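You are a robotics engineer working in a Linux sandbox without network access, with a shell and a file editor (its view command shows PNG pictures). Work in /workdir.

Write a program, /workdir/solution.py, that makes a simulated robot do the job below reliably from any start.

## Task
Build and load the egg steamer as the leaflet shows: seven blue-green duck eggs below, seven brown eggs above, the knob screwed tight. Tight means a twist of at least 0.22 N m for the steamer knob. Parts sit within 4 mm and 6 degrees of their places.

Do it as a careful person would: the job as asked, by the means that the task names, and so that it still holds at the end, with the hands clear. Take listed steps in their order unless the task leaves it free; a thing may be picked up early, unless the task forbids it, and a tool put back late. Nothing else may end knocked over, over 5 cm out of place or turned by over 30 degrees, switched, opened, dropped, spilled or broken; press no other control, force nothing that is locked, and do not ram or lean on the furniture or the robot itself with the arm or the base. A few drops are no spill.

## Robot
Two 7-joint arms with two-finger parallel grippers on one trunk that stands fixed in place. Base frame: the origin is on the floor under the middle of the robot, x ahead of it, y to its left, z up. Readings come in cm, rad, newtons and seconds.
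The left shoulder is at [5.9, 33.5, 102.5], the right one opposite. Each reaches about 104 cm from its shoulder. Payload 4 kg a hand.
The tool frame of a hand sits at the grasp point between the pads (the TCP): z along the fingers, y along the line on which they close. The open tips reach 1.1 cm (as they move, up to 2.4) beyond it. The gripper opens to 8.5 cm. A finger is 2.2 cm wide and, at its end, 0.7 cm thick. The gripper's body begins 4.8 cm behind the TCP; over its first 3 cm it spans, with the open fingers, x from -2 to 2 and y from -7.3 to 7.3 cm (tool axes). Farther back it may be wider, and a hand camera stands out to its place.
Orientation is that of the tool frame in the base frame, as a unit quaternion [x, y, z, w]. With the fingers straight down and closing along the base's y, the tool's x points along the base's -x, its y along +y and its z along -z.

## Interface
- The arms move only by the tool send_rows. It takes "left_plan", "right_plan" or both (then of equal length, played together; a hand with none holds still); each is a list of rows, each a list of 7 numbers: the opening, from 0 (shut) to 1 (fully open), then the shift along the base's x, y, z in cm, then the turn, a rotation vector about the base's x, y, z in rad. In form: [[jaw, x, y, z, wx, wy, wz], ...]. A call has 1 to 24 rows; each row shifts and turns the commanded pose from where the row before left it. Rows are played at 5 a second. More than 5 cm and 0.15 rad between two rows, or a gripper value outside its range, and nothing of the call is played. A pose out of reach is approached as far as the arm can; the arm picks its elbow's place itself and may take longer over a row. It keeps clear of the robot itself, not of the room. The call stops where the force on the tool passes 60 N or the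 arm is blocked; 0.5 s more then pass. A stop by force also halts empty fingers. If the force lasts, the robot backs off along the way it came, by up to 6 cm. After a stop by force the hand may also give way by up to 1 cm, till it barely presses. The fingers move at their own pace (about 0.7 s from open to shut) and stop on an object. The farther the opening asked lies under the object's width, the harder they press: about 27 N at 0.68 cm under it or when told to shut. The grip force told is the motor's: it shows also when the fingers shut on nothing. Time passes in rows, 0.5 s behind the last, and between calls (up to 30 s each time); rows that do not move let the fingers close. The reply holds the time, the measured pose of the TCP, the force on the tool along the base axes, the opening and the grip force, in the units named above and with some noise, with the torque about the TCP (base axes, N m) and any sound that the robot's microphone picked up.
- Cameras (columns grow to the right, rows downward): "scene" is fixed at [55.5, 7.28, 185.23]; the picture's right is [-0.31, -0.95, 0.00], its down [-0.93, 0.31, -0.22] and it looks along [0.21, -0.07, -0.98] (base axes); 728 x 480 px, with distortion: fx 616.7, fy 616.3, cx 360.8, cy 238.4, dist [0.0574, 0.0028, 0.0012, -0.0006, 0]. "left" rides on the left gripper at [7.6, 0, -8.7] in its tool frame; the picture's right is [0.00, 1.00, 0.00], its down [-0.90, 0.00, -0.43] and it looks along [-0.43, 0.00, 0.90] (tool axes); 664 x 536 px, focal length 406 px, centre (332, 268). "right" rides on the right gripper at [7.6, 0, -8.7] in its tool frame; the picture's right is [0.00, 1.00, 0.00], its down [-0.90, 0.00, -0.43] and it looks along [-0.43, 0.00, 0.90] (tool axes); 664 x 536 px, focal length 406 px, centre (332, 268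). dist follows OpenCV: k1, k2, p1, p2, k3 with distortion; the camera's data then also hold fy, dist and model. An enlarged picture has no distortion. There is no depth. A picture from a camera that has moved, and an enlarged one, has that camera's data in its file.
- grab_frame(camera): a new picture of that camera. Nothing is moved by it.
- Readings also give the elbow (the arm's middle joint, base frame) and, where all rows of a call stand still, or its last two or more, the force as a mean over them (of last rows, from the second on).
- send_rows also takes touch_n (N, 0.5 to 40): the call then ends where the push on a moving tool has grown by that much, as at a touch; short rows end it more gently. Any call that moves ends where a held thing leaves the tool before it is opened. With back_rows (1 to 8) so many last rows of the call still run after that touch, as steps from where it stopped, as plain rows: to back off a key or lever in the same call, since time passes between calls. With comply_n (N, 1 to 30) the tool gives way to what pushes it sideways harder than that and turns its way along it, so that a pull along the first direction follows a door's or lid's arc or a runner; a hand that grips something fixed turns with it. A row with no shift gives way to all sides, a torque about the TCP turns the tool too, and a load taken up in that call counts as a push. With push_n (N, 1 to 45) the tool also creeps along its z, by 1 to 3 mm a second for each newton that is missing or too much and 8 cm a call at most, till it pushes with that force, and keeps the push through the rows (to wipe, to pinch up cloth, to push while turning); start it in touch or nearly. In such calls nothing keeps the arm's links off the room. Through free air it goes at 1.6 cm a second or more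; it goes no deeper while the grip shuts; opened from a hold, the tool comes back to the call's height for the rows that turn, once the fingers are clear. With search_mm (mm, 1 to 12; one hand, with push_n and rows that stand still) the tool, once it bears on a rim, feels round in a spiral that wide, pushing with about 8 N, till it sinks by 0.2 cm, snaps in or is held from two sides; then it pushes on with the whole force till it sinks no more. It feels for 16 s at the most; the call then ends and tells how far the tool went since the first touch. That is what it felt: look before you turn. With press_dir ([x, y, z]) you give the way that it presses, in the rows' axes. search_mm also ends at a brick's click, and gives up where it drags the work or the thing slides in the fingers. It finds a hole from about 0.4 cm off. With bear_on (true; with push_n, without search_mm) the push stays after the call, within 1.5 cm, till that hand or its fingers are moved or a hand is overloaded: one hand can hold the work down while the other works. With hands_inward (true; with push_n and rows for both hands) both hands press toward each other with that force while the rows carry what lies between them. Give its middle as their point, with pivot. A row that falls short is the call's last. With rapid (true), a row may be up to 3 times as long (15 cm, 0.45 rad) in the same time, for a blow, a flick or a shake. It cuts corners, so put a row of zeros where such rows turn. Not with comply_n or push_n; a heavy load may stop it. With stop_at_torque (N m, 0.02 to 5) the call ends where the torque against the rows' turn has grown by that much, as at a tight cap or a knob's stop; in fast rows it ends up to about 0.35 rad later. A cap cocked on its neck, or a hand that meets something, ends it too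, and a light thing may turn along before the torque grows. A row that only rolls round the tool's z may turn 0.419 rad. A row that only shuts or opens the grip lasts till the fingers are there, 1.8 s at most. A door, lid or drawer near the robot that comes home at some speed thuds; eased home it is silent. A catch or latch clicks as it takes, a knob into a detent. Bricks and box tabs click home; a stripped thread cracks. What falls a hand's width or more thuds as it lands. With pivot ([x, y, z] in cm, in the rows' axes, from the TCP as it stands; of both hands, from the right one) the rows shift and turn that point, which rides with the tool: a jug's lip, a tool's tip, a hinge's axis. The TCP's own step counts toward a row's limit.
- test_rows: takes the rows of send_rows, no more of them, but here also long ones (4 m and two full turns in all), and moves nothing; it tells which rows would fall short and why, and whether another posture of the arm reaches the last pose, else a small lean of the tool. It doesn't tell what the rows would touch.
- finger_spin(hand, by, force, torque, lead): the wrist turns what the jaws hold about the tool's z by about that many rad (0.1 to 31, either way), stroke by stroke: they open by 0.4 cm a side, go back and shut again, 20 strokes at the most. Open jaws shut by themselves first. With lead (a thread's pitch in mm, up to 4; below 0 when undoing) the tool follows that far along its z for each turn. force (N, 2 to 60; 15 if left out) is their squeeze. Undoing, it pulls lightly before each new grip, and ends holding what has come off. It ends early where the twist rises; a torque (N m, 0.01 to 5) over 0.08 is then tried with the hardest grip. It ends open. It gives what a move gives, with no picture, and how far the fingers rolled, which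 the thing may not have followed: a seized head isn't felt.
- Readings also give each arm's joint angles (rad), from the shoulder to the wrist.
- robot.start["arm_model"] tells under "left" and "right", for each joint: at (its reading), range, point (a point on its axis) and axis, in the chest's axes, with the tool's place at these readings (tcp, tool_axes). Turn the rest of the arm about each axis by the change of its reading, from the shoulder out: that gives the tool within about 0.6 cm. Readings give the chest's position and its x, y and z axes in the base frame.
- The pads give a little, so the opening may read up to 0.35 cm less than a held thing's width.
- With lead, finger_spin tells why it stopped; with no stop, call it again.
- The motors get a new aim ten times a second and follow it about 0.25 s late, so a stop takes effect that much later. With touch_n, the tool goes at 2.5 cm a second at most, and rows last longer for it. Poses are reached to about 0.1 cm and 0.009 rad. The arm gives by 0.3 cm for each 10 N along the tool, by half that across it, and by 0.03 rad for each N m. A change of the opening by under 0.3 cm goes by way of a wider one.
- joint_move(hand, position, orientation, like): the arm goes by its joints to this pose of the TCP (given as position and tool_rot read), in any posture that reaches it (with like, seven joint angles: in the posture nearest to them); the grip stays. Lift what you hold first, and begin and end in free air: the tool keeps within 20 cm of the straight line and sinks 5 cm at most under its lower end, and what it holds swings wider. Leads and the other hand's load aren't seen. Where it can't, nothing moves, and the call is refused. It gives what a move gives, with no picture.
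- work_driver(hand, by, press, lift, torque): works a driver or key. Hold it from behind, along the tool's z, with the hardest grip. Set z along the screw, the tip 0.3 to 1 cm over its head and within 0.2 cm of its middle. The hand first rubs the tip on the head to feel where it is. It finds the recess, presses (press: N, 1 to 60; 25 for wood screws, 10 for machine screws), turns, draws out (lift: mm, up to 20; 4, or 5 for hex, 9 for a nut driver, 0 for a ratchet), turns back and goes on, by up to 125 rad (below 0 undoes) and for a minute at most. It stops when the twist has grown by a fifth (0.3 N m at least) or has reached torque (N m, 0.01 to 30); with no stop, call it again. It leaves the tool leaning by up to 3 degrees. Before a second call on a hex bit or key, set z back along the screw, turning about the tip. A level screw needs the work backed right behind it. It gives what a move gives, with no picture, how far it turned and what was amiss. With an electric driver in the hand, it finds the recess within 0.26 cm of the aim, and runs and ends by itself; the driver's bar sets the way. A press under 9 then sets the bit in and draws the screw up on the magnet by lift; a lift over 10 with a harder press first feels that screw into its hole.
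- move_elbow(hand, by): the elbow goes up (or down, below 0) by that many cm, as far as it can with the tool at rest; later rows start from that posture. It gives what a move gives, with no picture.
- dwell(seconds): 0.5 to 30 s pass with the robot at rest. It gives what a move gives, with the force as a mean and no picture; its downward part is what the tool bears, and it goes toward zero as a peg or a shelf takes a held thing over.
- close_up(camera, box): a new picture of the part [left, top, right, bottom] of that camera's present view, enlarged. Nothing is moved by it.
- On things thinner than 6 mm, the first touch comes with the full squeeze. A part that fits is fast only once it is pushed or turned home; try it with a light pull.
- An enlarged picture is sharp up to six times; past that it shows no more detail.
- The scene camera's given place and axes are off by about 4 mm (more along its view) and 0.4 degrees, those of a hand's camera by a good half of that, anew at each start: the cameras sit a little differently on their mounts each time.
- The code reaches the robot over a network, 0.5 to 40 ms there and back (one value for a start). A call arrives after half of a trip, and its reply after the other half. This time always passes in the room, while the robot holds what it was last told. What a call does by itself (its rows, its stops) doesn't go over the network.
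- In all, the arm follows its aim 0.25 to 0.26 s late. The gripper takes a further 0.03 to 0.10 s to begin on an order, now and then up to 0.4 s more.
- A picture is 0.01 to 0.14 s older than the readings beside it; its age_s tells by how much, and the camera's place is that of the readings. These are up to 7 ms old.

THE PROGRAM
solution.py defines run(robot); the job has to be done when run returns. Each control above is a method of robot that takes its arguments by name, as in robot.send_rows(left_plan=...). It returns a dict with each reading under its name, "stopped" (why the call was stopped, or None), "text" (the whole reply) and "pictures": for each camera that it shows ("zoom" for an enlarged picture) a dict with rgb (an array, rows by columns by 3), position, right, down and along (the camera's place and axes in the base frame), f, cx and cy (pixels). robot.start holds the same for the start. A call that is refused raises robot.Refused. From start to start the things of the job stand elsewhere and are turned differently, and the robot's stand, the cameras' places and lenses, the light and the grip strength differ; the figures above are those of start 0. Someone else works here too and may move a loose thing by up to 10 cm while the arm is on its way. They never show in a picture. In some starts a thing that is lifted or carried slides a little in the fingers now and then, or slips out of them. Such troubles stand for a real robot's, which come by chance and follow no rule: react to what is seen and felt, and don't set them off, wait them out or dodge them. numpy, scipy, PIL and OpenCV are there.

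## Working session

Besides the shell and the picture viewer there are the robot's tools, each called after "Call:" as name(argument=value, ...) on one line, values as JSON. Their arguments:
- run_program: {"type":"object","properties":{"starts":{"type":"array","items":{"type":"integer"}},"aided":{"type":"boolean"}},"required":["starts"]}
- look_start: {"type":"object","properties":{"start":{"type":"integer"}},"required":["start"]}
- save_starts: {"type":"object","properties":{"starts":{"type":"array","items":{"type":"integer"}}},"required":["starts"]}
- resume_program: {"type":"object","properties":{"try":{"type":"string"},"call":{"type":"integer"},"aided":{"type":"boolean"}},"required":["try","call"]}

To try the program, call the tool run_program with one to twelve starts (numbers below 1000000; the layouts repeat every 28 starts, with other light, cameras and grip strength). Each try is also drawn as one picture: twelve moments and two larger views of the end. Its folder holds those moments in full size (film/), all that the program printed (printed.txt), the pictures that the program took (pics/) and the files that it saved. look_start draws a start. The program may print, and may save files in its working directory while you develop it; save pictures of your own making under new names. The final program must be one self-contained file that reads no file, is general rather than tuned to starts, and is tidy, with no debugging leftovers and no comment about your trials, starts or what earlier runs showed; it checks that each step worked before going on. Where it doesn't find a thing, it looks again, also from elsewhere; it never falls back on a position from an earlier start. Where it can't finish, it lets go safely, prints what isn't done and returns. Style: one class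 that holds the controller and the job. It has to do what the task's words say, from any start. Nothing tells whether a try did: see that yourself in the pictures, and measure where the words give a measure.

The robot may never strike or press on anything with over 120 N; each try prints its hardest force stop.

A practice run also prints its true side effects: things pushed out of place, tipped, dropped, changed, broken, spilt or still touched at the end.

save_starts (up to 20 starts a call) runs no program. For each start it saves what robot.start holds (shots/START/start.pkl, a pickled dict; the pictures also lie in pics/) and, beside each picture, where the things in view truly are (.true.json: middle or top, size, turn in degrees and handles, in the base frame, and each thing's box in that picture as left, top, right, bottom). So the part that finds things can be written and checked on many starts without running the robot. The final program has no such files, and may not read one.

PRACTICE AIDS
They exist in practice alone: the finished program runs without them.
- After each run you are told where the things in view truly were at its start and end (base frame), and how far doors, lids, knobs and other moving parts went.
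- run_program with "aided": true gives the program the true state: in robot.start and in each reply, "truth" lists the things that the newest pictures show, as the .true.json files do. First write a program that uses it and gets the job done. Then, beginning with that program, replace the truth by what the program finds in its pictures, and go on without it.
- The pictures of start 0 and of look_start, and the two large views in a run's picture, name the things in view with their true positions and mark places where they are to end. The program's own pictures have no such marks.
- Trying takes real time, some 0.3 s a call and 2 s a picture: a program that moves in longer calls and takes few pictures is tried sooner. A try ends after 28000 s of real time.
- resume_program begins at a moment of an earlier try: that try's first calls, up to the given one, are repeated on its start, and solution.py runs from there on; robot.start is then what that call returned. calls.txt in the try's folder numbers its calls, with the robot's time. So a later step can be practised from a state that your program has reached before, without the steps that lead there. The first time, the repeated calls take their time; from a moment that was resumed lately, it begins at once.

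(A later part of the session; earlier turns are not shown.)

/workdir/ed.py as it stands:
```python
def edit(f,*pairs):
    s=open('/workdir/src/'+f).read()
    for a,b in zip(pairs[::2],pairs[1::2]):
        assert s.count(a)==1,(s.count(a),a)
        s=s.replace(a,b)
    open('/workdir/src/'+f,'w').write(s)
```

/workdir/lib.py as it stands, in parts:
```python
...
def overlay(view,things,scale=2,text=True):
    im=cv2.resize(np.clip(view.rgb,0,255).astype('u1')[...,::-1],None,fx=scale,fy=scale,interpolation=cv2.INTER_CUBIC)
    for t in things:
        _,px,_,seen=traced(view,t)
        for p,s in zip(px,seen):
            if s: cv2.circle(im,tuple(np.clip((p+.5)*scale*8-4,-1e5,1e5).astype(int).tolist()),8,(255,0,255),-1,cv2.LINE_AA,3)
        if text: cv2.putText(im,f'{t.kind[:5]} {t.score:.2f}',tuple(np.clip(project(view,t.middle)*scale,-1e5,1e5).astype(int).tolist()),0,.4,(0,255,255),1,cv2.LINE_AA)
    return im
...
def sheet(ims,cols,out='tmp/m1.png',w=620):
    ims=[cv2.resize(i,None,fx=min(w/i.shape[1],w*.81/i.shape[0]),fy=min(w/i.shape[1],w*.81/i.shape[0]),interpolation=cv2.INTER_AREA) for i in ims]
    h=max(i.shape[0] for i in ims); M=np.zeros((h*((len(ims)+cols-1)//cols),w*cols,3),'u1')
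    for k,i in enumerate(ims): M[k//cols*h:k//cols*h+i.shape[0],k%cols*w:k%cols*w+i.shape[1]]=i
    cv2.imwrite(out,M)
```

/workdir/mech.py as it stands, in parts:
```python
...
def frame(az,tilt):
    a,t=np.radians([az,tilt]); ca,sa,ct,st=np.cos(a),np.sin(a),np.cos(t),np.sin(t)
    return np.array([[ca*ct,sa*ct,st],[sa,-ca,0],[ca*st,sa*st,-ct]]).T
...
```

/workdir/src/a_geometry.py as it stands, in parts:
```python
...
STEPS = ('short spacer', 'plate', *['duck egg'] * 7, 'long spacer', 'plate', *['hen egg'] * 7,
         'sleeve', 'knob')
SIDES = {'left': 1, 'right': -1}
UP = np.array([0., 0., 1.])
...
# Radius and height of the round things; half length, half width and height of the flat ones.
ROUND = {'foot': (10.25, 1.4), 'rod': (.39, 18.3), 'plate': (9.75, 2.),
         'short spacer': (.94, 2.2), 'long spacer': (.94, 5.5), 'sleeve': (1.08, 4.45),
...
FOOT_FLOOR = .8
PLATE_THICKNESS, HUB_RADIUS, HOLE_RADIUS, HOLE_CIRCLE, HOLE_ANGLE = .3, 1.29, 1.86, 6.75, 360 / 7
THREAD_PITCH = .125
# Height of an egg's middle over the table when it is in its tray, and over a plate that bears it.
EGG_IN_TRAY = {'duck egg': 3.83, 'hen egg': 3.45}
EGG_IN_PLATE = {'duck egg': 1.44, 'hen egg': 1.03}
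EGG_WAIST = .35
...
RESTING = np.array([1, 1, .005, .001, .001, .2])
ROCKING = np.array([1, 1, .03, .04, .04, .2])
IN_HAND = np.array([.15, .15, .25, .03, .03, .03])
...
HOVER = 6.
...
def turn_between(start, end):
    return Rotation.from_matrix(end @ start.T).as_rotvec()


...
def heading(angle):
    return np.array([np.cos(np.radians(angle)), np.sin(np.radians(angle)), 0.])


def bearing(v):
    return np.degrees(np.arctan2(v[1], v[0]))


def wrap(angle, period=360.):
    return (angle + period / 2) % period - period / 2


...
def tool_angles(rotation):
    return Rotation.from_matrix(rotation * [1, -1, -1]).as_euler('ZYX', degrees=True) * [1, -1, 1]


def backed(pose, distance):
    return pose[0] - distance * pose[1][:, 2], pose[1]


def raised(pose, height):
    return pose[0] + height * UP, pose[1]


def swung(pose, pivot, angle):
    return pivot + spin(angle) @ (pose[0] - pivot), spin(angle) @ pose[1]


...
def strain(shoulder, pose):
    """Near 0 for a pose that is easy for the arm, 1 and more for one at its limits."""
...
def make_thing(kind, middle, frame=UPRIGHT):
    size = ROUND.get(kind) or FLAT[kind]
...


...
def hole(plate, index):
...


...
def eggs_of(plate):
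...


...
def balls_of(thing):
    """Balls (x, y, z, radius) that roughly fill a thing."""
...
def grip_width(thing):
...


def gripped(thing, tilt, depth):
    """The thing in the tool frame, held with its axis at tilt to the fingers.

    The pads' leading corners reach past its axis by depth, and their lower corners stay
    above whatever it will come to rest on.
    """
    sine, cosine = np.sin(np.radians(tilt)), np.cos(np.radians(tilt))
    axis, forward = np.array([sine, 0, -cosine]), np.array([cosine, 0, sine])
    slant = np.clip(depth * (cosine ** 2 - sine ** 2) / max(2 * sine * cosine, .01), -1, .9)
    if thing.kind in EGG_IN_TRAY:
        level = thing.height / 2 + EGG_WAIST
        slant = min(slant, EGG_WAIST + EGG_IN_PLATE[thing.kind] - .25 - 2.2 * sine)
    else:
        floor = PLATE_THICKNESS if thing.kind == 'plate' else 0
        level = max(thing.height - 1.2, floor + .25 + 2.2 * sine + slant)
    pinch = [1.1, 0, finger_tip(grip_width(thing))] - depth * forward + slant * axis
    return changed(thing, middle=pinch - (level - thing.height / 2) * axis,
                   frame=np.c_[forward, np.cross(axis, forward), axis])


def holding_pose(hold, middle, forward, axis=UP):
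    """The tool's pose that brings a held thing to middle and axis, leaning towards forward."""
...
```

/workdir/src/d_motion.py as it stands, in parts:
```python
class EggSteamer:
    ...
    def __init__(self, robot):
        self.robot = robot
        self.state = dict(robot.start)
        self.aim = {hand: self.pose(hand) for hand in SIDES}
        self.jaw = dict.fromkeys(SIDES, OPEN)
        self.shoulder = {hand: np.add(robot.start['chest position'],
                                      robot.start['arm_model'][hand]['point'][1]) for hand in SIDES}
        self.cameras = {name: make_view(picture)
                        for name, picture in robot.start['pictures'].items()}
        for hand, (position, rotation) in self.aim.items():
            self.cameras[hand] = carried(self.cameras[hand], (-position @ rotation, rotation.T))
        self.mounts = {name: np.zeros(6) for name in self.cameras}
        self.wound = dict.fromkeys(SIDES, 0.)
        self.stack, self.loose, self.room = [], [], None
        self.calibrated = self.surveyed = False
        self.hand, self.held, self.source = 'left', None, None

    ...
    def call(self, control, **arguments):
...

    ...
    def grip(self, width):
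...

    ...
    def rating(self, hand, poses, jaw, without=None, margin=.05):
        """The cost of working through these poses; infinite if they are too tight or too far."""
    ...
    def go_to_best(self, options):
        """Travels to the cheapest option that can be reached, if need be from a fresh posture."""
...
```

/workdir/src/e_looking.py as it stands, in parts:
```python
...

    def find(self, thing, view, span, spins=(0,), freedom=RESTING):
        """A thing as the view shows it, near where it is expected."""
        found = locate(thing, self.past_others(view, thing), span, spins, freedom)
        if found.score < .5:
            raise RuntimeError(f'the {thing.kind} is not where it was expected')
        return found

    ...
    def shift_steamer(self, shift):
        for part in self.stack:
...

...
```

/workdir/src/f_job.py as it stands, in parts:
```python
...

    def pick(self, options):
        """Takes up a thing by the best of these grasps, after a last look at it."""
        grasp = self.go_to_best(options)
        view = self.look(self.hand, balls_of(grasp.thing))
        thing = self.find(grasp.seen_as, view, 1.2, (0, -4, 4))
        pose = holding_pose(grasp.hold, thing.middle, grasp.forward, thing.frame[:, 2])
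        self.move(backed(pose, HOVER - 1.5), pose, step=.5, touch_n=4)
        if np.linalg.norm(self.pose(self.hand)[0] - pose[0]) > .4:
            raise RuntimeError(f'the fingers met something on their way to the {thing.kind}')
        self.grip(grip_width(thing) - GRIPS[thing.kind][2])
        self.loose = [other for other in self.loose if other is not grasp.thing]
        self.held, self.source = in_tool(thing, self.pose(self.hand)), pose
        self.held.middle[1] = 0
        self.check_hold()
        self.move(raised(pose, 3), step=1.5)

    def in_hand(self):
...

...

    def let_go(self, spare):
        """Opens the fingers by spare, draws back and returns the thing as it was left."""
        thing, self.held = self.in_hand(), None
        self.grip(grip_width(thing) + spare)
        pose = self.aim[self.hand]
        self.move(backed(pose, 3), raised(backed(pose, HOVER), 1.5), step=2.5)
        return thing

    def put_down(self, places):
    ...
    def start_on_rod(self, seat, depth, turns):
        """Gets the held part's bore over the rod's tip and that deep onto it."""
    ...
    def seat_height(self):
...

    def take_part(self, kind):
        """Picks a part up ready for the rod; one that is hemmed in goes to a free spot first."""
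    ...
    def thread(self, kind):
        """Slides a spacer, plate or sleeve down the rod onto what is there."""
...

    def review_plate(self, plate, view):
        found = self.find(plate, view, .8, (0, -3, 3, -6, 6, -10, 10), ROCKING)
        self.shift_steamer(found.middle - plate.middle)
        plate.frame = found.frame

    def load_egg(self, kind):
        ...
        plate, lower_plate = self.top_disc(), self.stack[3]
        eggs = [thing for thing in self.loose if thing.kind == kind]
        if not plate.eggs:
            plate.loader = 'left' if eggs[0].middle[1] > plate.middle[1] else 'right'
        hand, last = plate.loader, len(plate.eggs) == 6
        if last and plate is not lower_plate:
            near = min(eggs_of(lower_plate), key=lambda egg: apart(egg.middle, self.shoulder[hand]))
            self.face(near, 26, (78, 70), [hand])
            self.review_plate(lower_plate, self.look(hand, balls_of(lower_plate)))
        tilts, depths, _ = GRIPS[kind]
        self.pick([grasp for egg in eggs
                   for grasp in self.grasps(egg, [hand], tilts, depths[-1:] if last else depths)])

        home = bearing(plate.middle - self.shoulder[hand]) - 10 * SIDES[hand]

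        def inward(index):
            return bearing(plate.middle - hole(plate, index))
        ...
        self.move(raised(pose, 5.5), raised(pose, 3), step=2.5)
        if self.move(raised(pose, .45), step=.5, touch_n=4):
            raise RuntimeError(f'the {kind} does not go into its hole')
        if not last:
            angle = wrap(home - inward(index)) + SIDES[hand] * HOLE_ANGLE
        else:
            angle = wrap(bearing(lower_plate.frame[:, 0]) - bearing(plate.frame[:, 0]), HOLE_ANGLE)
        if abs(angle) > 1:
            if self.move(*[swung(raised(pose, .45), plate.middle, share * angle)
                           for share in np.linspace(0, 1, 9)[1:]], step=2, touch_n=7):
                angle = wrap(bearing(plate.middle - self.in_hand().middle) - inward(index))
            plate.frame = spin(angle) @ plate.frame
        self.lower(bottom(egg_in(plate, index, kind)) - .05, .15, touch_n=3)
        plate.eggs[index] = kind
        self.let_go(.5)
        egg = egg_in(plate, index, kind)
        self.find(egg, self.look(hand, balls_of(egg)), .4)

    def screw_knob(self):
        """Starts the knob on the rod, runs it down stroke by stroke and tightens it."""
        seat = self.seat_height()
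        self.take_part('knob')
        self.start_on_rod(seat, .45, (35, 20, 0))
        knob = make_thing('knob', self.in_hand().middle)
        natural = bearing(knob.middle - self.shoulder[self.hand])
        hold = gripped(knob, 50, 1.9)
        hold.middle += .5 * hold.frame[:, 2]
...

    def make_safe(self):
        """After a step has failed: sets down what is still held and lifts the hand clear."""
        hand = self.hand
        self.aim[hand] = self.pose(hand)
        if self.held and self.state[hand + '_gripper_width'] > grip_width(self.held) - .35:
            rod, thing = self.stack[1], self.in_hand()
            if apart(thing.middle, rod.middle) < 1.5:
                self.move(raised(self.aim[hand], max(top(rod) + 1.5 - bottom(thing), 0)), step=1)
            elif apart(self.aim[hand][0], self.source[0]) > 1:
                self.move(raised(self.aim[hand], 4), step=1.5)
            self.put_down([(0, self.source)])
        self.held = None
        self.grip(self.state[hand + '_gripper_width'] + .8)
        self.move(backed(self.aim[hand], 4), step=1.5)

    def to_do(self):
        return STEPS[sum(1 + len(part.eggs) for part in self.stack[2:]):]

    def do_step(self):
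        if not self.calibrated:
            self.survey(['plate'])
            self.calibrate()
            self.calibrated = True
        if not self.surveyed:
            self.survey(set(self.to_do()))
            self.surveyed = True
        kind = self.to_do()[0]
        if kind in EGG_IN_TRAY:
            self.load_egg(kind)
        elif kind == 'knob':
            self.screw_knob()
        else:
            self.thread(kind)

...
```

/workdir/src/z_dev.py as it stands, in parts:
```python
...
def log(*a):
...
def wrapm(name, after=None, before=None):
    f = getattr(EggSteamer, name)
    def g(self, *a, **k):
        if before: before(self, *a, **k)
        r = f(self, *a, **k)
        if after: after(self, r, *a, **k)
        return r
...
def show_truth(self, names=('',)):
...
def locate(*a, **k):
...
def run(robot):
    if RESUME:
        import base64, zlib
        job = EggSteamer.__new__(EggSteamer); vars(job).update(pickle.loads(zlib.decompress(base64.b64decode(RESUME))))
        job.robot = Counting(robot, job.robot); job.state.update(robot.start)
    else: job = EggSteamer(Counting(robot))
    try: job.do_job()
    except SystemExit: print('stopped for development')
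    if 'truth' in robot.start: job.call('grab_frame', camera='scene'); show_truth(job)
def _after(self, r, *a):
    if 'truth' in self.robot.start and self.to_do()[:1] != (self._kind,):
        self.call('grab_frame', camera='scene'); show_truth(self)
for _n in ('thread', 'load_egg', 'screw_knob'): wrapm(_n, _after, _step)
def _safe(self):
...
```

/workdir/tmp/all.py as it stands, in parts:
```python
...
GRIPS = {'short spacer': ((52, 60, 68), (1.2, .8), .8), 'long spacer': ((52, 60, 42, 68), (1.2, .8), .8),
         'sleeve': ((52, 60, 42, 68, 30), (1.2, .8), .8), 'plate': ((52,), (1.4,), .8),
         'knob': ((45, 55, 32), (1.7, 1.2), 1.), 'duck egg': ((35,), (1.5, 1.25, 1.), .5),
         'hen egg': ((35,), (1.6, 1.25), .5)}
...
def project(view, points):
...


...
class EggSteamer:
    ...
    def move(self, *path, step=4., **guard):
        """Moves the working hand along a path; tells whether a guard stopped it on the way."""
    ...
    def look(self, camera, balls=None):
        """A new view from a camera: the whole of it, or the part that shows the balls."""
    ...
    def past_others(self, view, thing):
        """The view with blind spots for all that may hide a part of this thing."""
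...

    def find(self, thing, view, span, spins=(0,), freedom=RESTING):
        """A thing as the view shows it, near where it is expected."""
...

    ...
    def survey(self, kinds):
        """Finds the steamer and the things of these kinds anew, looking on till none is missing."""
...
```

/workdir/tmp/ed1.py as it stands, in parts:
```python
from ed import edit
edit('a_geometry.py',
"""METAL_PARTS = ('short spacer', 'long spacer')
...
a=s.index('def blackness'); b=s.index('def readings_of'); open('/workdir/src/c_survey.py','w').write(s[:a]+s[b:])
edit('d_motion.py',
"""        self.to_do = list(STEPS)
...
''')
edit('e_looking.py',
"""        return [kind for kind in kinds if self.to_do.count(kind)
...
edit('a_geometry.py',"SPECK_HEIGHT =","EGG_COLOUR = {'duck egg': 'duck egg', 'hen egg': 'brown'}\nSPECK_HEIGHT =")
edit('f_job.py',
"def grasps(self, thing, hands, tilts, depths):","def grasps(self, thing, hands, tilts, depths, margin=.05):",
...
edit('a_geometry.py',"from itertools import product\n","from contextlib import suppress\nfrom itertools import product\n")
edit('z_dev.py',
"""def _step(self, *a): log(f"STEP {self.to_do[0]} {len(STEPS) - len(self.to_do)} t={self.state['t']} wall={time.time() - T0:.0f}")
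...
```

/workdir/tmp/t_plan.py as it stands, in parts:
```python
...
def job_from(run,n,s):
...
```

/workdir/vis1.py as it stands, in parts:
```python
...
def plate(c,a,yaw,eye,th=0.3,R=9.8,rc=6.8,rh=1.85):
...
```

```bash
cd /workdir && cat > tmp/ed2.py <<'E'
from ed import edit
edit('a_geometry.py',
"'rod': (.39, 18.3), 'plate': (9.75, 2.)","'rod': (.39, 18.25), 'plate': (9.81, 2.)",
"= .3, 1.29, 1.86, 6.75, 360 / 7","= .25, 1.29, 1.88, 6.8, 360 / 7",
"{'duck egg': 1.44, 'hen egg': 1.03}","{'duck egg': 1.49, 'hen egg': 1.08}",
"EGG_WAIST + EGG_IN_PLATE[thing.kind] - .25 -","EGG_WAIST + EGG_IN_PLATE[thing.kind] - .3 -",
"floor = PLATE_THICKNESS if","floor = PLATE_THICKNESS + .05 if")
edit('f_job.py',
"self.find(plate, view, .8, (0, -3, 3, -6, 6, -10, 10), ROCKING)","self.find(plate, view, .8, range(-24, 25, 3), ROCKING)",
"self.find(egg, self.look(hand, balls_of(egg)), .4)","self.find(egg, self.look(hand, balls_of(egg)), .4, freedom=IN_HAND)",
"""            if self.move(*[swung(raised(pose, .45), plate.middle, share * angle)
                           for share in np.linspace(0, 1, 9)[1:]], step=2, touch_n=7):
""","""            angles = [*np.linspace(0, angle + HOLE_PLAY * np.sign(angle), 9)[1:], angle]
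            if self.move(*[swung(raised(pose, .45), plate.middle, a) for a in angles],
                         step=2, touch_n=7):
""")
edit('a_geometry.py',"THREAD_PITCH = .125\n","HOLE_PLAY = 2.5\nTHREAD_PITCH = .125\n")
edit('z_dev.py',"l[:110]","(l[:40] if 'touch_n' in k else l[:400])")
E
./py tmp/ed2.py; cat > tmp/t_s.py <<'E'
from tmp.t_plan import *
ims=[]
for run,n,s in (('016_start11',66,11),('016_start4',65,4)):
    j,d=job_from(run,n,s); p=j.stack[3]; p.radius=9.81
    v=j.past_others(d.view,p); t0=time.time()
    f=locate(p,v,.8,range(-24,25,3),ROCKING); print(f.score,f.middle,np.degrees(turn_between(p.frame,f.frame)),[round(wrap(bearing(hole(f,k)-f.middle)),1) for k in range(7)],time.time()-t0)
    ims.append(overlay(v,[f],2))
print(np.degrees(np.arctan2(np.array([7.4,4.3,-5.8,-5.2,-1.6,-.2,5.4])-.6,np.array([77.4,82.4,79,73.1,83.2,70,71.8])-76.7)).round(1))
sheet(ims,2,w=800)
E
./py tmp/t_s.py; for r in runs/016_start*; do grep -o " g[0-9.]* " $r/log.txt | sort -k1.3 -n | tail -1; done
```

```text
0.698921997394528 [76.84  0.57 77.99] [ 1.05 -2.3  -8.17] [np.float64(-70.0), np.float64(-18.6), np.float64(32.7), np.float64(84.0), np.float64(135.3), np.float64(-173.2), np.float64(-121.6)] 0.4635922908782959
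0.5803462595951339 [76.25  8.92 77.98] [ 0.77 -1.95 -8.45] [np.float64(-65.2), np.float64(-13.9), np.float64(37.4), np.float64(88.8), np.float64(140.2), np.float64(-168.3), np.float64(-116.7)] 0.3441288471221924
[  84.1   33.   -70.2 -121.8  -18.7 -173.2  135.6]
 g27.0 
 g26.6 
 g29.8 
 g36.4 
```

View /workdir/tmp/m1.png

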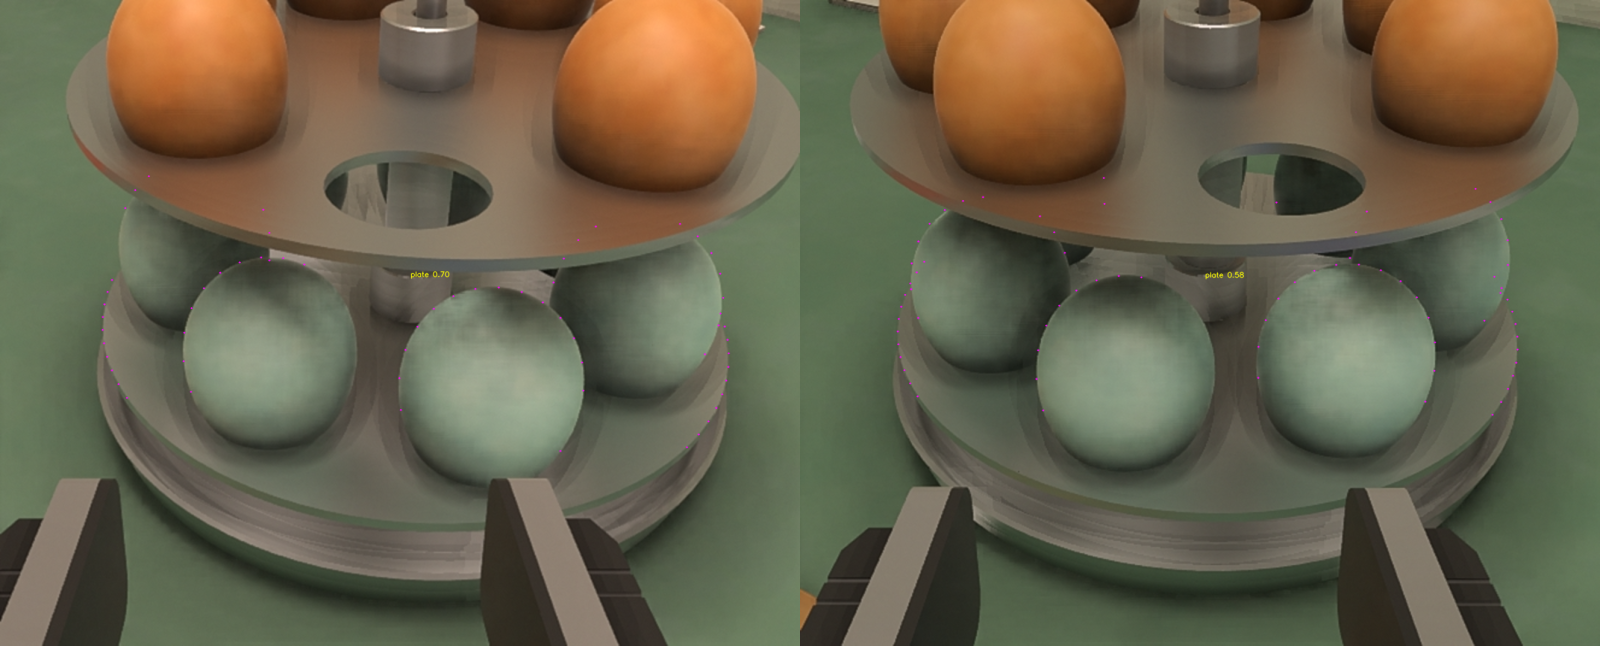

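```bash
cd /workdir && cat > tmp/ed3.py <<'E'
from ed import edit
s=open('/workdir/src/f_job.py').read()
a=s.index('    def screw_knob'); b=s.index('    def make_safe')
s=s[:a]+'''    def start_knob(self):
        """Sets the knob on the rod and gives it a first twist to catch the thread."""
        self.take_part('knob')
        self.start_on_rod(self.seat_height(), .2, (35, 20, 0))
        middle = self.in_hand().middle
        self.stack.append(make_thing('knob', middle))
        pose, self.held = self.aim[self.hand], None
        angle = bearing(middle - self.shoulder[self.hand]) - 35 - tool_angles(pose[1])[0]
        self.move(*[swung(pose, middle, a) for a in np.linspace(0, angle, 9)[1:]], step=2,
                  stop_at_torque=RUNNING_TORQUE)
        self.draw_back(grip_width(self.stack[-1]) + 1.4)

    def tighten_knob(self):
        """Runs the knob down stroke by stroke, and tightens it with a slow, firm one."""
        knob, width = self.stack[-1], grip_width(self.stack[-1])
        seated = self.seat_height() - knob.height / 2
        hold = gripped(knob, 50, 1.9)
        hold.middle += .5 * hold.frame[:, 2]

        def pose_at(hand, angle):
            return holding_pose(hold, knob.middle,
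                                heading(bearing(knob.middle - self.shoulder[hand]) + angle))

        def angle_now():
            return (tool_angles(self.aim[hand][1])[0]
                    - bearing(knob.middle - self.shoulder[hand]))

        def turn_to(angle, **options):
            return self.move(*[pose_at(hand, a) for a in np.linspace(angle_now(), angle, 13)[1:]],
                             **options)

        def regrip(angle, jaw):
            self.grip(width + .9)
            turn_to(angle)
            self.grip(jaw)
            if abs(self.state[hand + '_gripper_width'] - width) > .35:
                raise RuntimeError('the knob is not properly in the fingers')

        hand = self.go_to_best([
            SimpleNamespace(cost=self.rating(hand, [pose_at(hand, 20)], width + .9, knob),
                            hand=hand, jaw=width + 1.4, pose=backed(pose_at(hand, 0), HOVER))
            for hand in SIDES]).hand
        found = self.find(knob, self.look(hand, balls_of(knob)), 1.3)
        self.shift_steamer(found.middle - knob.middle)
        self.approach(pose_at(hand, 0), knob)
        reach = max([20] + [angle for angle in range(25, 56, 5)
                            if strain(self.shoulder[hand], pose_at(hand, angle)) < .8])
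        for _ in range(3200 // (2 * reach)):
            regrip(reach, width - .55)
            firm = turn_to(-reach, stop_at_torque=RUNNING_TORQUE)
            drop = THREAD_PITCH * (reach - angle_now()) / 360
            knob.middle[2] = max(knob.middle[2] - drop, seated)
            if firm and knob.middle[2] < seated + .4 or knob.middle[2] == seated:
                regrip(20, 0)
                if (turn_to(-20, step=.4, stop_at_torque=TIGHT_TORQUE + .11)
                        or self.twist() > TIGHT_TORQUE + .02):
                    self.tight = True
                    return self.draw_back(width + 1.4)
        raise RuntimeError('the knob does not get tight')

    def twist(self):
        """The torque with which the knob resists being turned further."""
        self.call('dwell', seconds=.6)
        return self.state[self.hand + '_wrist_torque'][2]

'''+s[b:]
open('/workdir/src/f_job.py','w').write(s)
edit('f_job.py',
'''        self.move(backed(pose, HOVER - 1.5), pose, step=.5, touch_n=4)
        if np.linalg.norm(self.pose(self.hand)[0] - pose[0]) > .4:
            raise RuntimeError(f'the fingers met something on their way to the {thing.kind}')
''','''        self.approach(pose, thing)
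''',
'''    def pick(self, options):''','''    def approach(self, pose, thing):
        """Slides the open fingers round a thing."""
        self.move(backed(pose, HOVER - 1.5), pose, step=.5, touch_n=4)
        if np.linalg.norm(self.pose(self.hand)[0] - pose[0]) > .4:
            raise RuntimeError(f'the fingers met something on their way to the {thing.kind}')

    def pick(self, options):''',
'''        self.grip(grip_width(thing) + spare)
        pose = self.aim[self.hand]
        self.move(backed(pose, 3), raised(backed(pose, HOVER), 1.5), step=2.5)
        return thing
''','''        self.draw_back(grip_width(thing) + spare)
        return thing
''',
'''    def let_go(self, spare):''','''    def draw_back(self, jaw):
        self.grip(jaw)
        pose = self.aim[self.hand]
        self.move(backed(pose, 3), raised(backed(pose, HOVER), 1.5), step=2.5)

    def let_go(self, spare):''',
'''    def review_plate(self, plate, view):
        found = self.find(plate, view, .8, range(-24, 25, 3), ROCKING)
''','''    def review_plate(self, plate, view, least=.5):
        found = self.find(plate, view, .8, range(-24, 25, 3), ROCKING, least)
''',
"self.look(hand, balls_of(lower_plate)))","self.look(hand, balls_of(lower_plate)), .3)",
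"for part in self.stack[2:]):]","for part in self.stack[2:]) + self.tight:]",
"""            self.screw_knob()
""","""            self.start_knob()
        elif kind == 'tightening':
            self.tighten_knob()
""")
edit('e_looking.py',"spins=(0,), freedom=RESTING):","spins=(0,), freedom=RESTING, least=.5):","if found.score < .5:","if found.score < least:")
edit('d_motion.py',"self.calibrated = self.surveyed = False","self.calibrated = self.surveyed = self.tight = False")
edit('a_geometry.py',"'sleeve', 'knob')\nSIDES","'sleeve', 'knob', 'tightening')\nSIDES","THREAD_PITCH = .125\n","THREAD_PITCH = .125\n# N m: the most that a freely running knob resists with, and what counts as tight.\nRUNNING_TORQUE, TIGHT_TORQUE = .13, .22\n")
edit('z_dev.py',"('thread', 'load_egg', 'screw_knob')","('thread', 'load_egg', 'start_knob', 'tighten_knob')","spins=(0,), freedom=RESTING):","*a, **k):",
"    if 'truth' in robot.start: job.call('grab_frame', camera='scene'); show_truth(job)\n",
"""    log('END')
    if 'truth' in robot.start:
        job.call('grab_frame', camera='scene'); show_truth(job)
        if len(job.stack) > 6:
            for t in [job.stack[-1]] + eggs_of(job.stack[5])[::2]:
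                c = project(job.cameras['scene'], t.middle); job.call('close_up', camera='scene', box=[int(v) for v in (*(c - 25), *(c + 25))]); show_truth(job, ('knob', 'hen', 'sleeve', 'plate'))
""")
E
./py tmp/ed3.py; ./mk
```

```text
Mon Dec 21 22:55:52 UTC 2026
```

Call:
run_program(starts=[29,30,31,33], aided=true)

```text
start 29: the program ran to its end; ended at 572 s after 321 calls; force stops 0; side effects: none; picture: runs/017_start29/film.png
truly, at the start (base frame, cm): steamer foot middle [75.8, 3.0, 83.1], turned -89.0 degrees; short spacer middle [71.8, 19.9, 75.1], turned 1.0 degrees; duck egg middle [58.1, 38.6, 77.8], turned 9.0 degrees; duck egg middle [58.1, 32.4, 77.8], turned -9.0 degrees; duck egg middle [58.2, 26.2, 77.8], turned 9.0 degrees; duck egg middle [58.3, 20.0, 77.8], turned 24.0 degrees; duck egg middle [63.7, 35.6, 77.9], turned 7.0 degrees; duck egg middle [63.8, 29.4, 77.8], turned -180.0 degrees; duck egg middle [63.8, 23.2, 77.9], turned -6.0 degrees; egg plate middle [81.1, 41.5, 75.0], turned 110.0 degrees; long spacer middle [54.7, 8.2, 76.7], turned 16.0 degrees; hen egg middle [55.8, -12.5, 77.4], turned 90.0 degrees; hen egg middle [55.8, -18.7, 77.5], turned -43.0 degrees; hen egg middle [55.9, -24.9, 77.5], turned 43.0 degrees; hen egg middle [55.9, -31.1, 77.4], turned -146.0 degrees; hen egg middle [61.4, -15.5, 77.5], turned 20.0 degrees
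truly, at the end (base frame, cm): steamer foot middle [75.8, 3.0, 83.1], turned -89.0 degrees; short spacer middle [71.8, 19.9, 75.1], turned 1.0 degrees; duck egg middle [58.1, 38.6, 77.8], turned 9.0 degrees; duck egg middle [58.1, 32.4, 77.8], turned -9.0 degrees; duck egg middle [58.2, 26.2, 77.8], turned 9.0 degrees; duck egg middle [58.3, 20.0, 77.8], turned 24.0 degrees; duck egg middle [63.7, 35.6, 77.9], turned 7.0 degrees; duck egg middle [63.8, 29.4, 77.8], turned -180.0 degrees; duck egg middle [63.8, 23.2, 77.9], turned -6.0 degrees; egg plate middle [81.1, 41.5, 75.0], turned 110.0 degrees; long spacer middle [54.7, 8.2, 76.7], turned 16.0 degrees; hen egg middle [55.8, -12.5, 77.4], turned 90.0 degrees; hen egg middle [55.8, -18.7, 77.5], turned -43.0 degrees; hen egg middle [55.9, -24.9, 77.5], turned 43.0 degrees; hen egg middle [55.9, -31.1, 77.4], turned -146.0 degrees; hen egg middle [61.4, -15.5, 77.5], turned 20.0 degrees
Setback: not found: tightening.
Setback: not found: tightening, long spacer.
Setback: not found: tightening.
Setback: not found: tightening.
Not done: short spacer, plate, duck egg, duck egg, duck egg, duck egg, duck egg, duck egg, duck egg, long spacer, plate, hen egg, hen egg, hen egg, hen egg, hen egg, hen egg, hen egg, sleeve, knob, tightening

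start 30: the program ran to its end; ended at 320 s after 167 calls; force stops 0; side effects: none; picture: runs/017_start30/film.png
truly, at the start (base frame, cm): steamer foot middle [82.8, 5.4, 83.1], turned -84.0 degrees; short spacer middle [57.5, 29.0, 75.1], turned -120.0 degrees; duck egg middle [63.1, 40.8, 77.8], turned 9.0 degrees; duck egg middle [63.1, 34.6, 77.8], turned -9.0 degrees; duck egg middle [63.1, 28.4, 77.8], turned 9.0 degrees; duck egg middle [63.1, 22.2, 77.8], turned 24.0 degrees; duck egg middle [68.7, 37.7, 77.9], turned 6.0 degrees; duck egg middle [68.7, 31.5, 77.8], turned 180.0 degrees; duck egg middle [68.7, 25.3, 77.9], turned -6.0 degrees; egg plate middle [84.7, 32.2, 75.0], turned -98.0 degrees; long spacer middle [68.0, 13.5, 76.7], turned -178.0 degrees; hen egg middle [64.5, -14.4, 77.4], turned 101.0 degrees; hen egg middle [65.8, -20.5, 77.5], turned -31.0 degrees; hen egg middle [67.0, -26.6, 77.5], turned 55.0 degrees; hen egg middle [68.3, -32.6, 77.4], turned -135.0 degrees; hen egg middle [70.6, -16.3, 77.5], turned 31.0 degrees
truly, at the end (base frame, cm): steamer foot middle [82.8, 5.4, 83.1], turned -84.0 degrees; short spacer middle [57.5, 29.0, 75.1], turned -120.0 degrees; duck egg middle [63.1, 40.8, 77.8], turned 9.0 degrees; duck egg middle [63.1, 34.6, 77.8], turned -9.0 degrees; duck egg middle [63.1, 28.4, 77.8], turned 9.0 degrees; duck egg middle [63.1, 22.2, 77.8], turned 24.0 degrees; duck egg middle [68.7, 37.7, 77.9], turned 6.0 degrees; duck egg middle [68.7, 31.5, 77.8], turned 180.0 degrees; duck egg middle [68.7, 25.3, 77.9], turned -6.0 degrees; egg plate middle [84.7, 32.2, 75.0], turned -98.0 degrees; long spacer middle [68.0, 13.5, 76.7], turned -178.0 degrees; hen egg middle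 [64.5, -14.4, 77.4], turned 101.0 degrees; hen egg middle [65.8, -20.5, 77.5], turned -31.0 degrees; hen egg middle [67.0, -26.6, 77.5], turned 55.0 degrees; hen egg middle [68.3, -32.6, 77.4], turned -135.0 degrees; hen egg middle [70.6, -16.3, 77.5], turned 31.0 degrees
Setback: the plate moved while it was looked at.
Setback: not found: tightening.
Setback: not found: tightening.
Setback: not found: tightening.
Not done: short spacer, plate, duck egg, duck egg, duck egg, duck egg, duck egg, duck egg, duck egg, long spacer, plate, hen egg, hen egg, hen egg, hen egg, hen egg, hen egg, hen egg, sleeve, knob, tightening

start 31: the program ran to its end; ended at 359 s after 177 calls; force stops 0; side effects: none; picture: runs/017_start31/film.png
truly, at the start (base frame, cm): steamer foot middle [82.6, 1.5, 83.1], turned -180.0 degrees; short spacer middle [55.0, -11.0, 75.1], turned 19.0 degrees; duck egg middle [58.5, 37.1, 77.8], turned 17.0 degrees; duck egg middle [59.4, 30.9, 77.8], turned -1.0 degrees; duck egg middle [60.3, 24.8, 77.8], turned 17.0 degrees; duck egg middle [61.1, 18.7, 77.8], turned 32.0 degrees; duck egg middle [64.5, 34.8, 77.9], turned 15.0 degrees; duck egg middle [65.4, 28.7, 77.8], turned -172.0 degrees; duck egg middle [66.2, 22.5, 77.9], turned 2.0 degrees; egg plate middle [82.9, 29.7, 75.0], turned -175.0 degrees; long spacer middle [59.0, -5.0, 77.5], turned 178.0 degrees; hen egg middle [56.1, -17.4, 77.4], turned 90.0 degrees; hen egg middle [56.2, -23.6, 77.5], turned -42.0 degrees; hen egg middle [56.3, -29.8, 77.5], turned 44.0 degrees; hen egg middle [56.4, -36.0, 77.4], turned -146.0 degrees; hen egg middle [61.8, -20.4, 77.5], turned 20.0 degrees
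truly, at the end (base frame, cm): steamer foot middle [82.6, 1.5, 83.1], turned -180.0 degrees; short spacer middle [55.0, -11.0, 75.1], turned 19.0 degrees; duck egg middle [58.5, 37.1, 77.8], turned 17.0 degrees; duck egg middle [59.4, 30.9, 77.8], turned -1.0 degrees; duck egg middle [60.3, 24.8, 77.8], turned 17.0 degrees; duck egg middle [61.1, 18.7, 77.8], turned 32.0 degrees; duck egg middle [64.5, 34.8, 77.9], turned 15.0 degrees; duck egg middle [65.4, 28.7, 77.8], turned -172.0 degrees; duck egg middle [66.2, 22.5, 77.9], turned 2.0 degrees; egg plate middle [82.9, 29.7, 75.0], turned -175.0 degrees; long spacer middle [59.0, -5.0, 77.5], turned 178.0 degrees; hen egg middle [56.1, -17.4, 77.4], turned 90.0 degrees; hen egg middle [56.2, -23.6, 77.5], turned -42.0 degrees; hen egg middle [56.3, -29.8, 77.5], turned 44.0 degrees; hen egg middle [56.4, -36.0, 77.4], turned -146.0 degrees; hen egg middle [61.8, -20.4, 77.5], turned 20.0 degrees
Setback: not found: tightening.
Setback: not found: tightening.
Setback: not found: tightening.
Setback: not found: tightening.
Not done: short spacer, plate, duck egg, duck egg, duck egg, duck egg, duck egg, duck egg, duck egg, long spacer, plate, hen egg, hen egg, hen egg, hen egg, hen egg, hen egg, hen egg, sleeve, knob, tightening

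start 33: the program ran to its end; ended at 336 s after 175 calls; force stops 0; side effects: none; picture: runs/017_start33/film.png
truly, at the start (base frame, cm): steamer foot middle [80.5, 6.0, 83.1], turned 89.0 degrees; short spacer middle [66.8, 1.0, 75.1], turned -50.0 degrees; duck egg middle [59.8, 44.7, 77.8], turned 3.0 degrees; duck egg middle [59.2, 38.5, 77.8], turned -14.0 degrees; duck egg middle [58.6, 32.3, 77.8], turned 4.0 degrees; duck egg middle [58.1, 26.2, 77.8], turned 19.0 degrees; duck egg middle [65.1, 41.1, 77.9], turned 1.0 degrees; duck egg middle [64.5, 34.9, 77.8], turned 175.0 degrees; duck egg middle [63.9, 28.7, 77.9], turned -12.0 degrees; egg plate middle [82.9, 36.3, 75.0], turned 96.0 degrees; long spacer middle [60.9, 9.8, 77.5], turned -31.0 degrees; hen egg middle [61.6, -12.1, 77.4], turned 85.0 degrees; hen egg middle [61.2, -18.3, 77.5], turned -47.0 degrees; hen egg middle [60.7, -24.5, 77.5], turned 39.0 degrees; hen egg middle [60.3, -30.7, 77.4], turned -151.0 degrees; hen egg middle [67.0, -15.6, 77.5], turned 15.0 degrees
truly, at the end (base frame, cm): steamer foot middle [80.5, 6.0, 83.1], turned 89.0 degrees; short spacer middle [66.8, 1.0, 75.1], turned -50.0 degrees; duck egg middle [59.8, 44.7, 77.8], turned 3.0 degrees; duck egg middle [59.2, 38.5, 77.8], turned -14.0 degrees; duck egg middle [58.6, 32.3, 77.8], turned 4.0 degrees; duck egg middle [58.1, 26.2, 77.8], turned 19.0 degrees; duck egg middle [65.1, 41.1, 77.9], turned 1.0 degrees; duck egg middle [64.5, 34.9, 77.8], turned 175.0 degrees; duck egg middle [63.9, 28.7, 77.9], turned -12.0 degrees; egg plate middle [82.9, 36.3, 75.0], turned 96.0 degrees; long spacer middle [60.9, 9.8, 77.5], turned -31.0 degrees; hen egg middle [61.6, -12.1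, 77.4], turned 85.0 degrees; hen egg middle [61.2, -18.3, 77.5], turned -47.0 degrees; hen egg middle [60.7, -24.5, 77.5], turned 39.0 degrees; hen egg middle [60.3, -30.7, 77.4], turned -151.0 degrees; hen egg middle [67.0, -15.6, 77.5], turned 15.0 degrees
Setback: not found: tightening.
Setback: not found: tightening.
Setback: not found: tightening.
Setback: not found: tightening.
Not done: short spacer, plate, duck egg, duck egg, duck egg, duck egg, duck egg, duck egg, duck egg, long spacer, plate, hen egg, hen egg, hen egg, hen egg, hen egg, hen egg, hen egg, sleeve, knob, tightening
```

```bash
cd /workdir && ./py - <<'E'
from ed import edit
edit('f_job.py',"self.survey(set(self.to_do()))","self.survey(GRIPS)")
E
grep -n "T egg plate\|TROUBLE\|S plate\|view [2-9]$" runs/017_start30/log.txt | head -24 | cut -c1-150; grep "speck\|TROUBLE\|NO WAY" runs/017_start29/log.txt | cut -c1-150 | head -40
```

```text
16:    T egg plate [84.7, 32.2, 75.0] yaw -98.0 tilt 0
26:    S plate [84.63 32.1  75.  ] yaw 18 lean 0.0 score 0.98
27:    S plate [100.43 -22.14  75.  ] yaw -13 lean 0.0 score 0.92
47:  view 2
50:  view 3
53:  view 4
57:  view 5
60:  view 6
63:  view 7
64:TROUBLE RuntimeError: the plate moved while it was looked at last fit plate [ 99.99 -21.95  75.  ] 0.93 ['do_job', 'do_step', 'calibrate']
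69:  view 8
79:    T egg plate [84.7, 32.2, 75.0] yaw -98.0 tilt 0
89:    S plate [84.63 32.1  75.  ] yaw 18 lean 0.0 score 0.98
90:    S plate [100.43 -22.14  75.  ] yaw -13 lean 0.0 score 0.93
110:  view 9
139:    T egg plate [84.7, 32.2, 75.0] yaw -98.0 tilt 0
157:    T egg plate [84.7, 32.2, 75.0] yaw -98.0 tilt 0
201:TROUBLE RuntimeError: not found: tightening last fit hen egg [ 64.57 -14.6   77.45] 0.94 ['do_job', 'do_step', 'survey']
216:    T egg plate [84.7, 32.2, 75.0] yaw -98.0 tilt 0
260:TROUBLE RuntimeError: not found: tightening last fit hen egg [ 64.52 -14.52  77.45] 0.93 ['do_job', 'do_step', 'survey']
275:    T egg plate [84.7, 32.2, 75.0] yaw -98.0 tilt 0
319:TROUBLE RuntimeError: not found: tightening last fit hen egg [ 64.5  -14.48  77.45] 0.94 ['do_job', 'do_step', 'survey']
334:    T egg plate [84.7, 32.2, 75.0] yaw -98.0 tilt 0
    speck [ 72.5  -16.25  76.  ] [('knob', 0.0, 75.1, 0.75), ('short spacer', 90.0, 74.9, 0.3), ('short spacer', 0.0, 75.1, 0.22), ('sleeve', 90.0, 75
    speck [55.25  5.5  76.  ] [('sleeve', 90.0, 75.1, 0.91), ('short spacer', 90.0, 74.9, 0.38), ('long spacer', 90.0, 74.9, 0.35), ('long spacer', 0.
    speck [71.75 19.75 76.  ] [('short spacer', 0.0, 75.1, 0.85), ('short spacer', 90.0, 74.9, 0.35), ('sleeve', 90.0, 75.1, 0.29), ('long spacer', 0.
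    speck [57.    6.25 76.  ] [('long spacer', 0.0, 76.8, 0.84), ('sleeve', 0.0, 76.2, 0.51), ('short spacer', 90.0, 74.9, 0.43), ('short spacer', 0.0
    NO WAY left [ 54.59 -14.29 104.51] [-44.68  40.    -0.  ]
TROUBLE RuntimeError: not found: tightening last fit hen egg [ 61.48 -21.67  77.45] 0.92 ['do_job', 'do_step', 'survey']
    speck [ 72.5  -16.25  76.  ] [('knob', 0.0, 75.1, 0.77), ('short spacer', 90.0, 74.9, 0.32), ('short spacer', 0.0, 75.1, 0.24), ('sleeve', 90.0, 7
    speck [54.75  5.5  76.  ] [('sleeve', 90.0, 75.1, 0.88), ('long spacer', 90.0, 74.9, 0.38), ('short spacer', 90.0, 74.9, 0.34), ('long spacer', 0.
    speck [71.75 19.75 76.  ] [('short spacer', 0.0, 75.1, 0.82), ('short spacer', 90.0, 74.9, 0.36), ('sleeve', 90.0, 75.1, 0.27), ('long spacer', 0.
    speck [83.25 -8.75 76.  ] [('long spacer', 90.0, 74.9, 0.25), ('sleeve', 90.0, 75.1, 0.19), ('short spacer', 90.0, 74.9, 0.16), ('knob', 0.0, 75.2
    speck [98. 38. 76.] [('sleeve', 90.0, 75.1, 0.39), ('short spacer', 90.0, 74.9, 0.32), ('knob', 0.0, 75.1, 0.26), ('long spacer', 90.0, 74.9, 0.22
    speck [97.75 36.   76.  ] [('short spacer', 90.0, 74.9, 0.36), ('sleeve', 90.0, 75.1, 0.34), ('knob', 0.0, 75.1, 0.27), ('sleeve', 0.0, 76.2, 0.21
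    speck [97.   34.25 76.  ] [('sleeve', 0.0, 76.2, 0.24), ('long spacer', 90.0, 74.9, 0.14), ('sleeve', 90.0, 75.1, 0.12), ('long spacer', 0.0, 76.7
    speck [96.5  28.75 76.  ] [('sleeve', 90.0, 75.1, 0.29), ('long spacer', 90.0, 74.9, 0.24), ('long spacer', 0.0, 76.7, 0.14), ('sleeve', 0.0, 76.2
    speck [96.75 30.75 76.  ] [('long spacer', 0.0, 76.7, 0.17), ('sleeve', 0.0, 76.2, 0.16), ('long spacer', 90.0, 74.9, 0.13), ('sleeve', 90.0, 75.1
    speck [96.25 26.25 76.  ] [('sleeve', 90.0, 75.1, 0.32), ('knob', 0.0, 75.1, 0.3), ('short spacer', 90.0, 74.9, 0.24), ('sleeve', 0.0, 76.2, 0.22)
    speck [100.75  49.5   76.  ] [('short spacer', 90.0, 74.9, 0.4), ('long spacer', 90.0, 74.9, 0.38), ('sleeve', 90.0, 75.1, 0.35), ('short spacer',
    speck [98.25 47.   76.  ] [('short spacer', 90.0, 74.9, 0.33), ('sleeve', 90.0, 75.1, 0.32), ('long spacer', 90.0, 74.9, 0.21), ('short spacer', 0
    speck [96.   24.25 76.  ] [('long spacer', 90.0, 74.9, 0.36), ('sleeve', 90.0, 75.1, 0.35), ('knob', 0.0, 75.1, 0.31), ('long spacer', 0.0, 76.7, 
    speck [100.25  47.5   76.  ] [('short spacer', 90.0, 74.9, 0.44), ('sleeve', 90.0, 75.1, 0.31), ('long spacer', 90.0, 74.9, 0.16), ('short spacer'
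    speck [97.75 42.5  76.  ] [('long spacer', 90.0, 74.9, 0.42), ('sleeve', 90.0, 75.1, 0.38), ('knob', 0.0, 75.1, 0.22), ('sleeve', 0.0, 76.2, 0.2)]
    speck [97.5 40.  76. ] [('short spacer', 90.0, 74.9, 0.4), ('sleeve', 90.0, 75.1, 0.36), ('long spacer', 90.0, 74.9, 0.23), ('long spacer', 0.0, 7
    speck [95.5 21.5 76. ] [('long spacer', 90.0, 74.9, 0.3), ('knob', 0.0, 75.2, 0.3), ('sleeve', 90.0, 75.1, 0.27), ('long spacer', 0.0, 76.8, 0.23)
    speck [98.5 49.  76. ] [('short spacer', 90.0, 74.9, 0.43), ('sleeve', 90.0, 75.1, 0.35), ('long spacer', 90.0, 74.9, 0.32), ('knob', 0.0, 75.2, 0
    speck [99.75 42.75 76.  ] [('long spacer', 90.0, 74.9, 0.44), ('sleeve', 90.0, 75.1, 0.34), ('knob', 0.0, 75.1, 0.28), ('short spacer', 0.0, 75.1,
    speck [97.75 45.   76.  ] [('sleeve', 90.0, 75.1, 0.34), ('long spacer', 90.0, 74.9, 0.26), ('short spacer', 0.0, 75.1, 0.19), ('knob', 0.0, 75.1,
    speck [95.25 19.5  76.  ] [('long spacer', 90.0, 74.9, 0.28), ('knob', 0.0, 75.2, 0.28), ('sleeve', 90.0, 75.1, 0.28), ('long spacer', 0.0, 76.8, 
    speck [96.  32.5 76. ] [('long spacer', 90.0, 74.9, 0.22), ('sleeve', 0.0, 76.2, 0.13), ('sleeve', 90.0, 75.1, 0.1), ('knob', 0.0, 75.2, 0.09)]
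    speck [95.  17.5 76. ] [('short spacer', 0.0, 75.1, 0.31), ('short spacer', 90.0, 74.9, 0.24), ('long spacer', 0.0, 76.8, 0.21), ('sleeve', 90.0, 
    speck [99.5  39.25 76.  ] [('short spacer', 90.0, 74.9, 0.38), ('sleeve', 90.0, 75.1, 0.37), ('long spacer', 90.0, 74.9, 0.32), ('knob', 0.0, 75.1
    speck [72.25 48.5  76.  ] [('knob', 0.0, 75.1, 0.46), ('long spacer', 0.0, 76.8, 0.15), ('short spacer', 90.0, 74.9, 0.15), ('long spacer', 90.0, 
    speck [71.75 -6.25 76.  ] [('sleeve', 90.0, 75.1, 0.29), ('short spacer', 90.0, 74.9, 0.19), ('sleeve', 0.0, 76.2, 0.16), ('knob', 0.0, 75.2, 0.16
    speck [73.75 -6.75 76.  ] [('sleeve', 90.0, 75.1, 0.17), ('short spacer', 90.0, 74.9, 0.16), ('long spacer', 90.0, 74.9, 0.15), ('knob', 0.0, 75.1
    speck [77. -7. 76.] [('sleeve', 90.0, 75.1, 0.16), ('short spacer', 90.0, 74.9, 0.14), ('long spacer', 90.0, 74.9, 0.13), ('knob', 0.0, 75.2, 0.11
    speck [97. 11. 76.] [('sleeve', 90.0, 75.1, 0.34), ('short spacer', 90.0, 74.9, 0.33), ('long spacer', 90.0, 74.9, 0.31), ('knob', 0.0, 75.2, 0.23
    speck [99.   10.75 76.  ] [('long spacer', 90.0, 74.9, 0.33), ('sleeve', 90.0, 75.1, 0.31), ('short spacer', 90.0, 74.9, 0.25), ('knob', 0.0, 75.1
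    speck [101.   10.5  76. ] [('short spacer', 90.0, 74.9, 0.33), ('long spacer', 90.0, 74.9, 0.3), ('sleeve', 90.0, 75.1, 0.29), ('sleeve', 0.0, 76.
    speck [102.75   9.75  76.  ] [('short spacer', 90.0, 74.9, 0.32), ('long spacer', 90.0, 74.9, 0.26), ('knob', 0.0, 75.2, 0.24), ('sleeve', 90.0, 7
    speck [96.25 12.75 76.  ] [('long spacer', 0.0, 76.8, 0.38), ('sleeve', 90.0, 75.1, 0.34), ('sleeve', 0.0, 76.2, 0.32), ('short spacer', 0.0, 75.1
    speck [100.25  12.25  76.  ] [('short spacer', 90.0, 74.9, 0.44), ('knob', 0.0, 75.1, 0.34), ('long spacer', 0.0, 76.8, 0.34), ('sleeve', 90.0, 75
```

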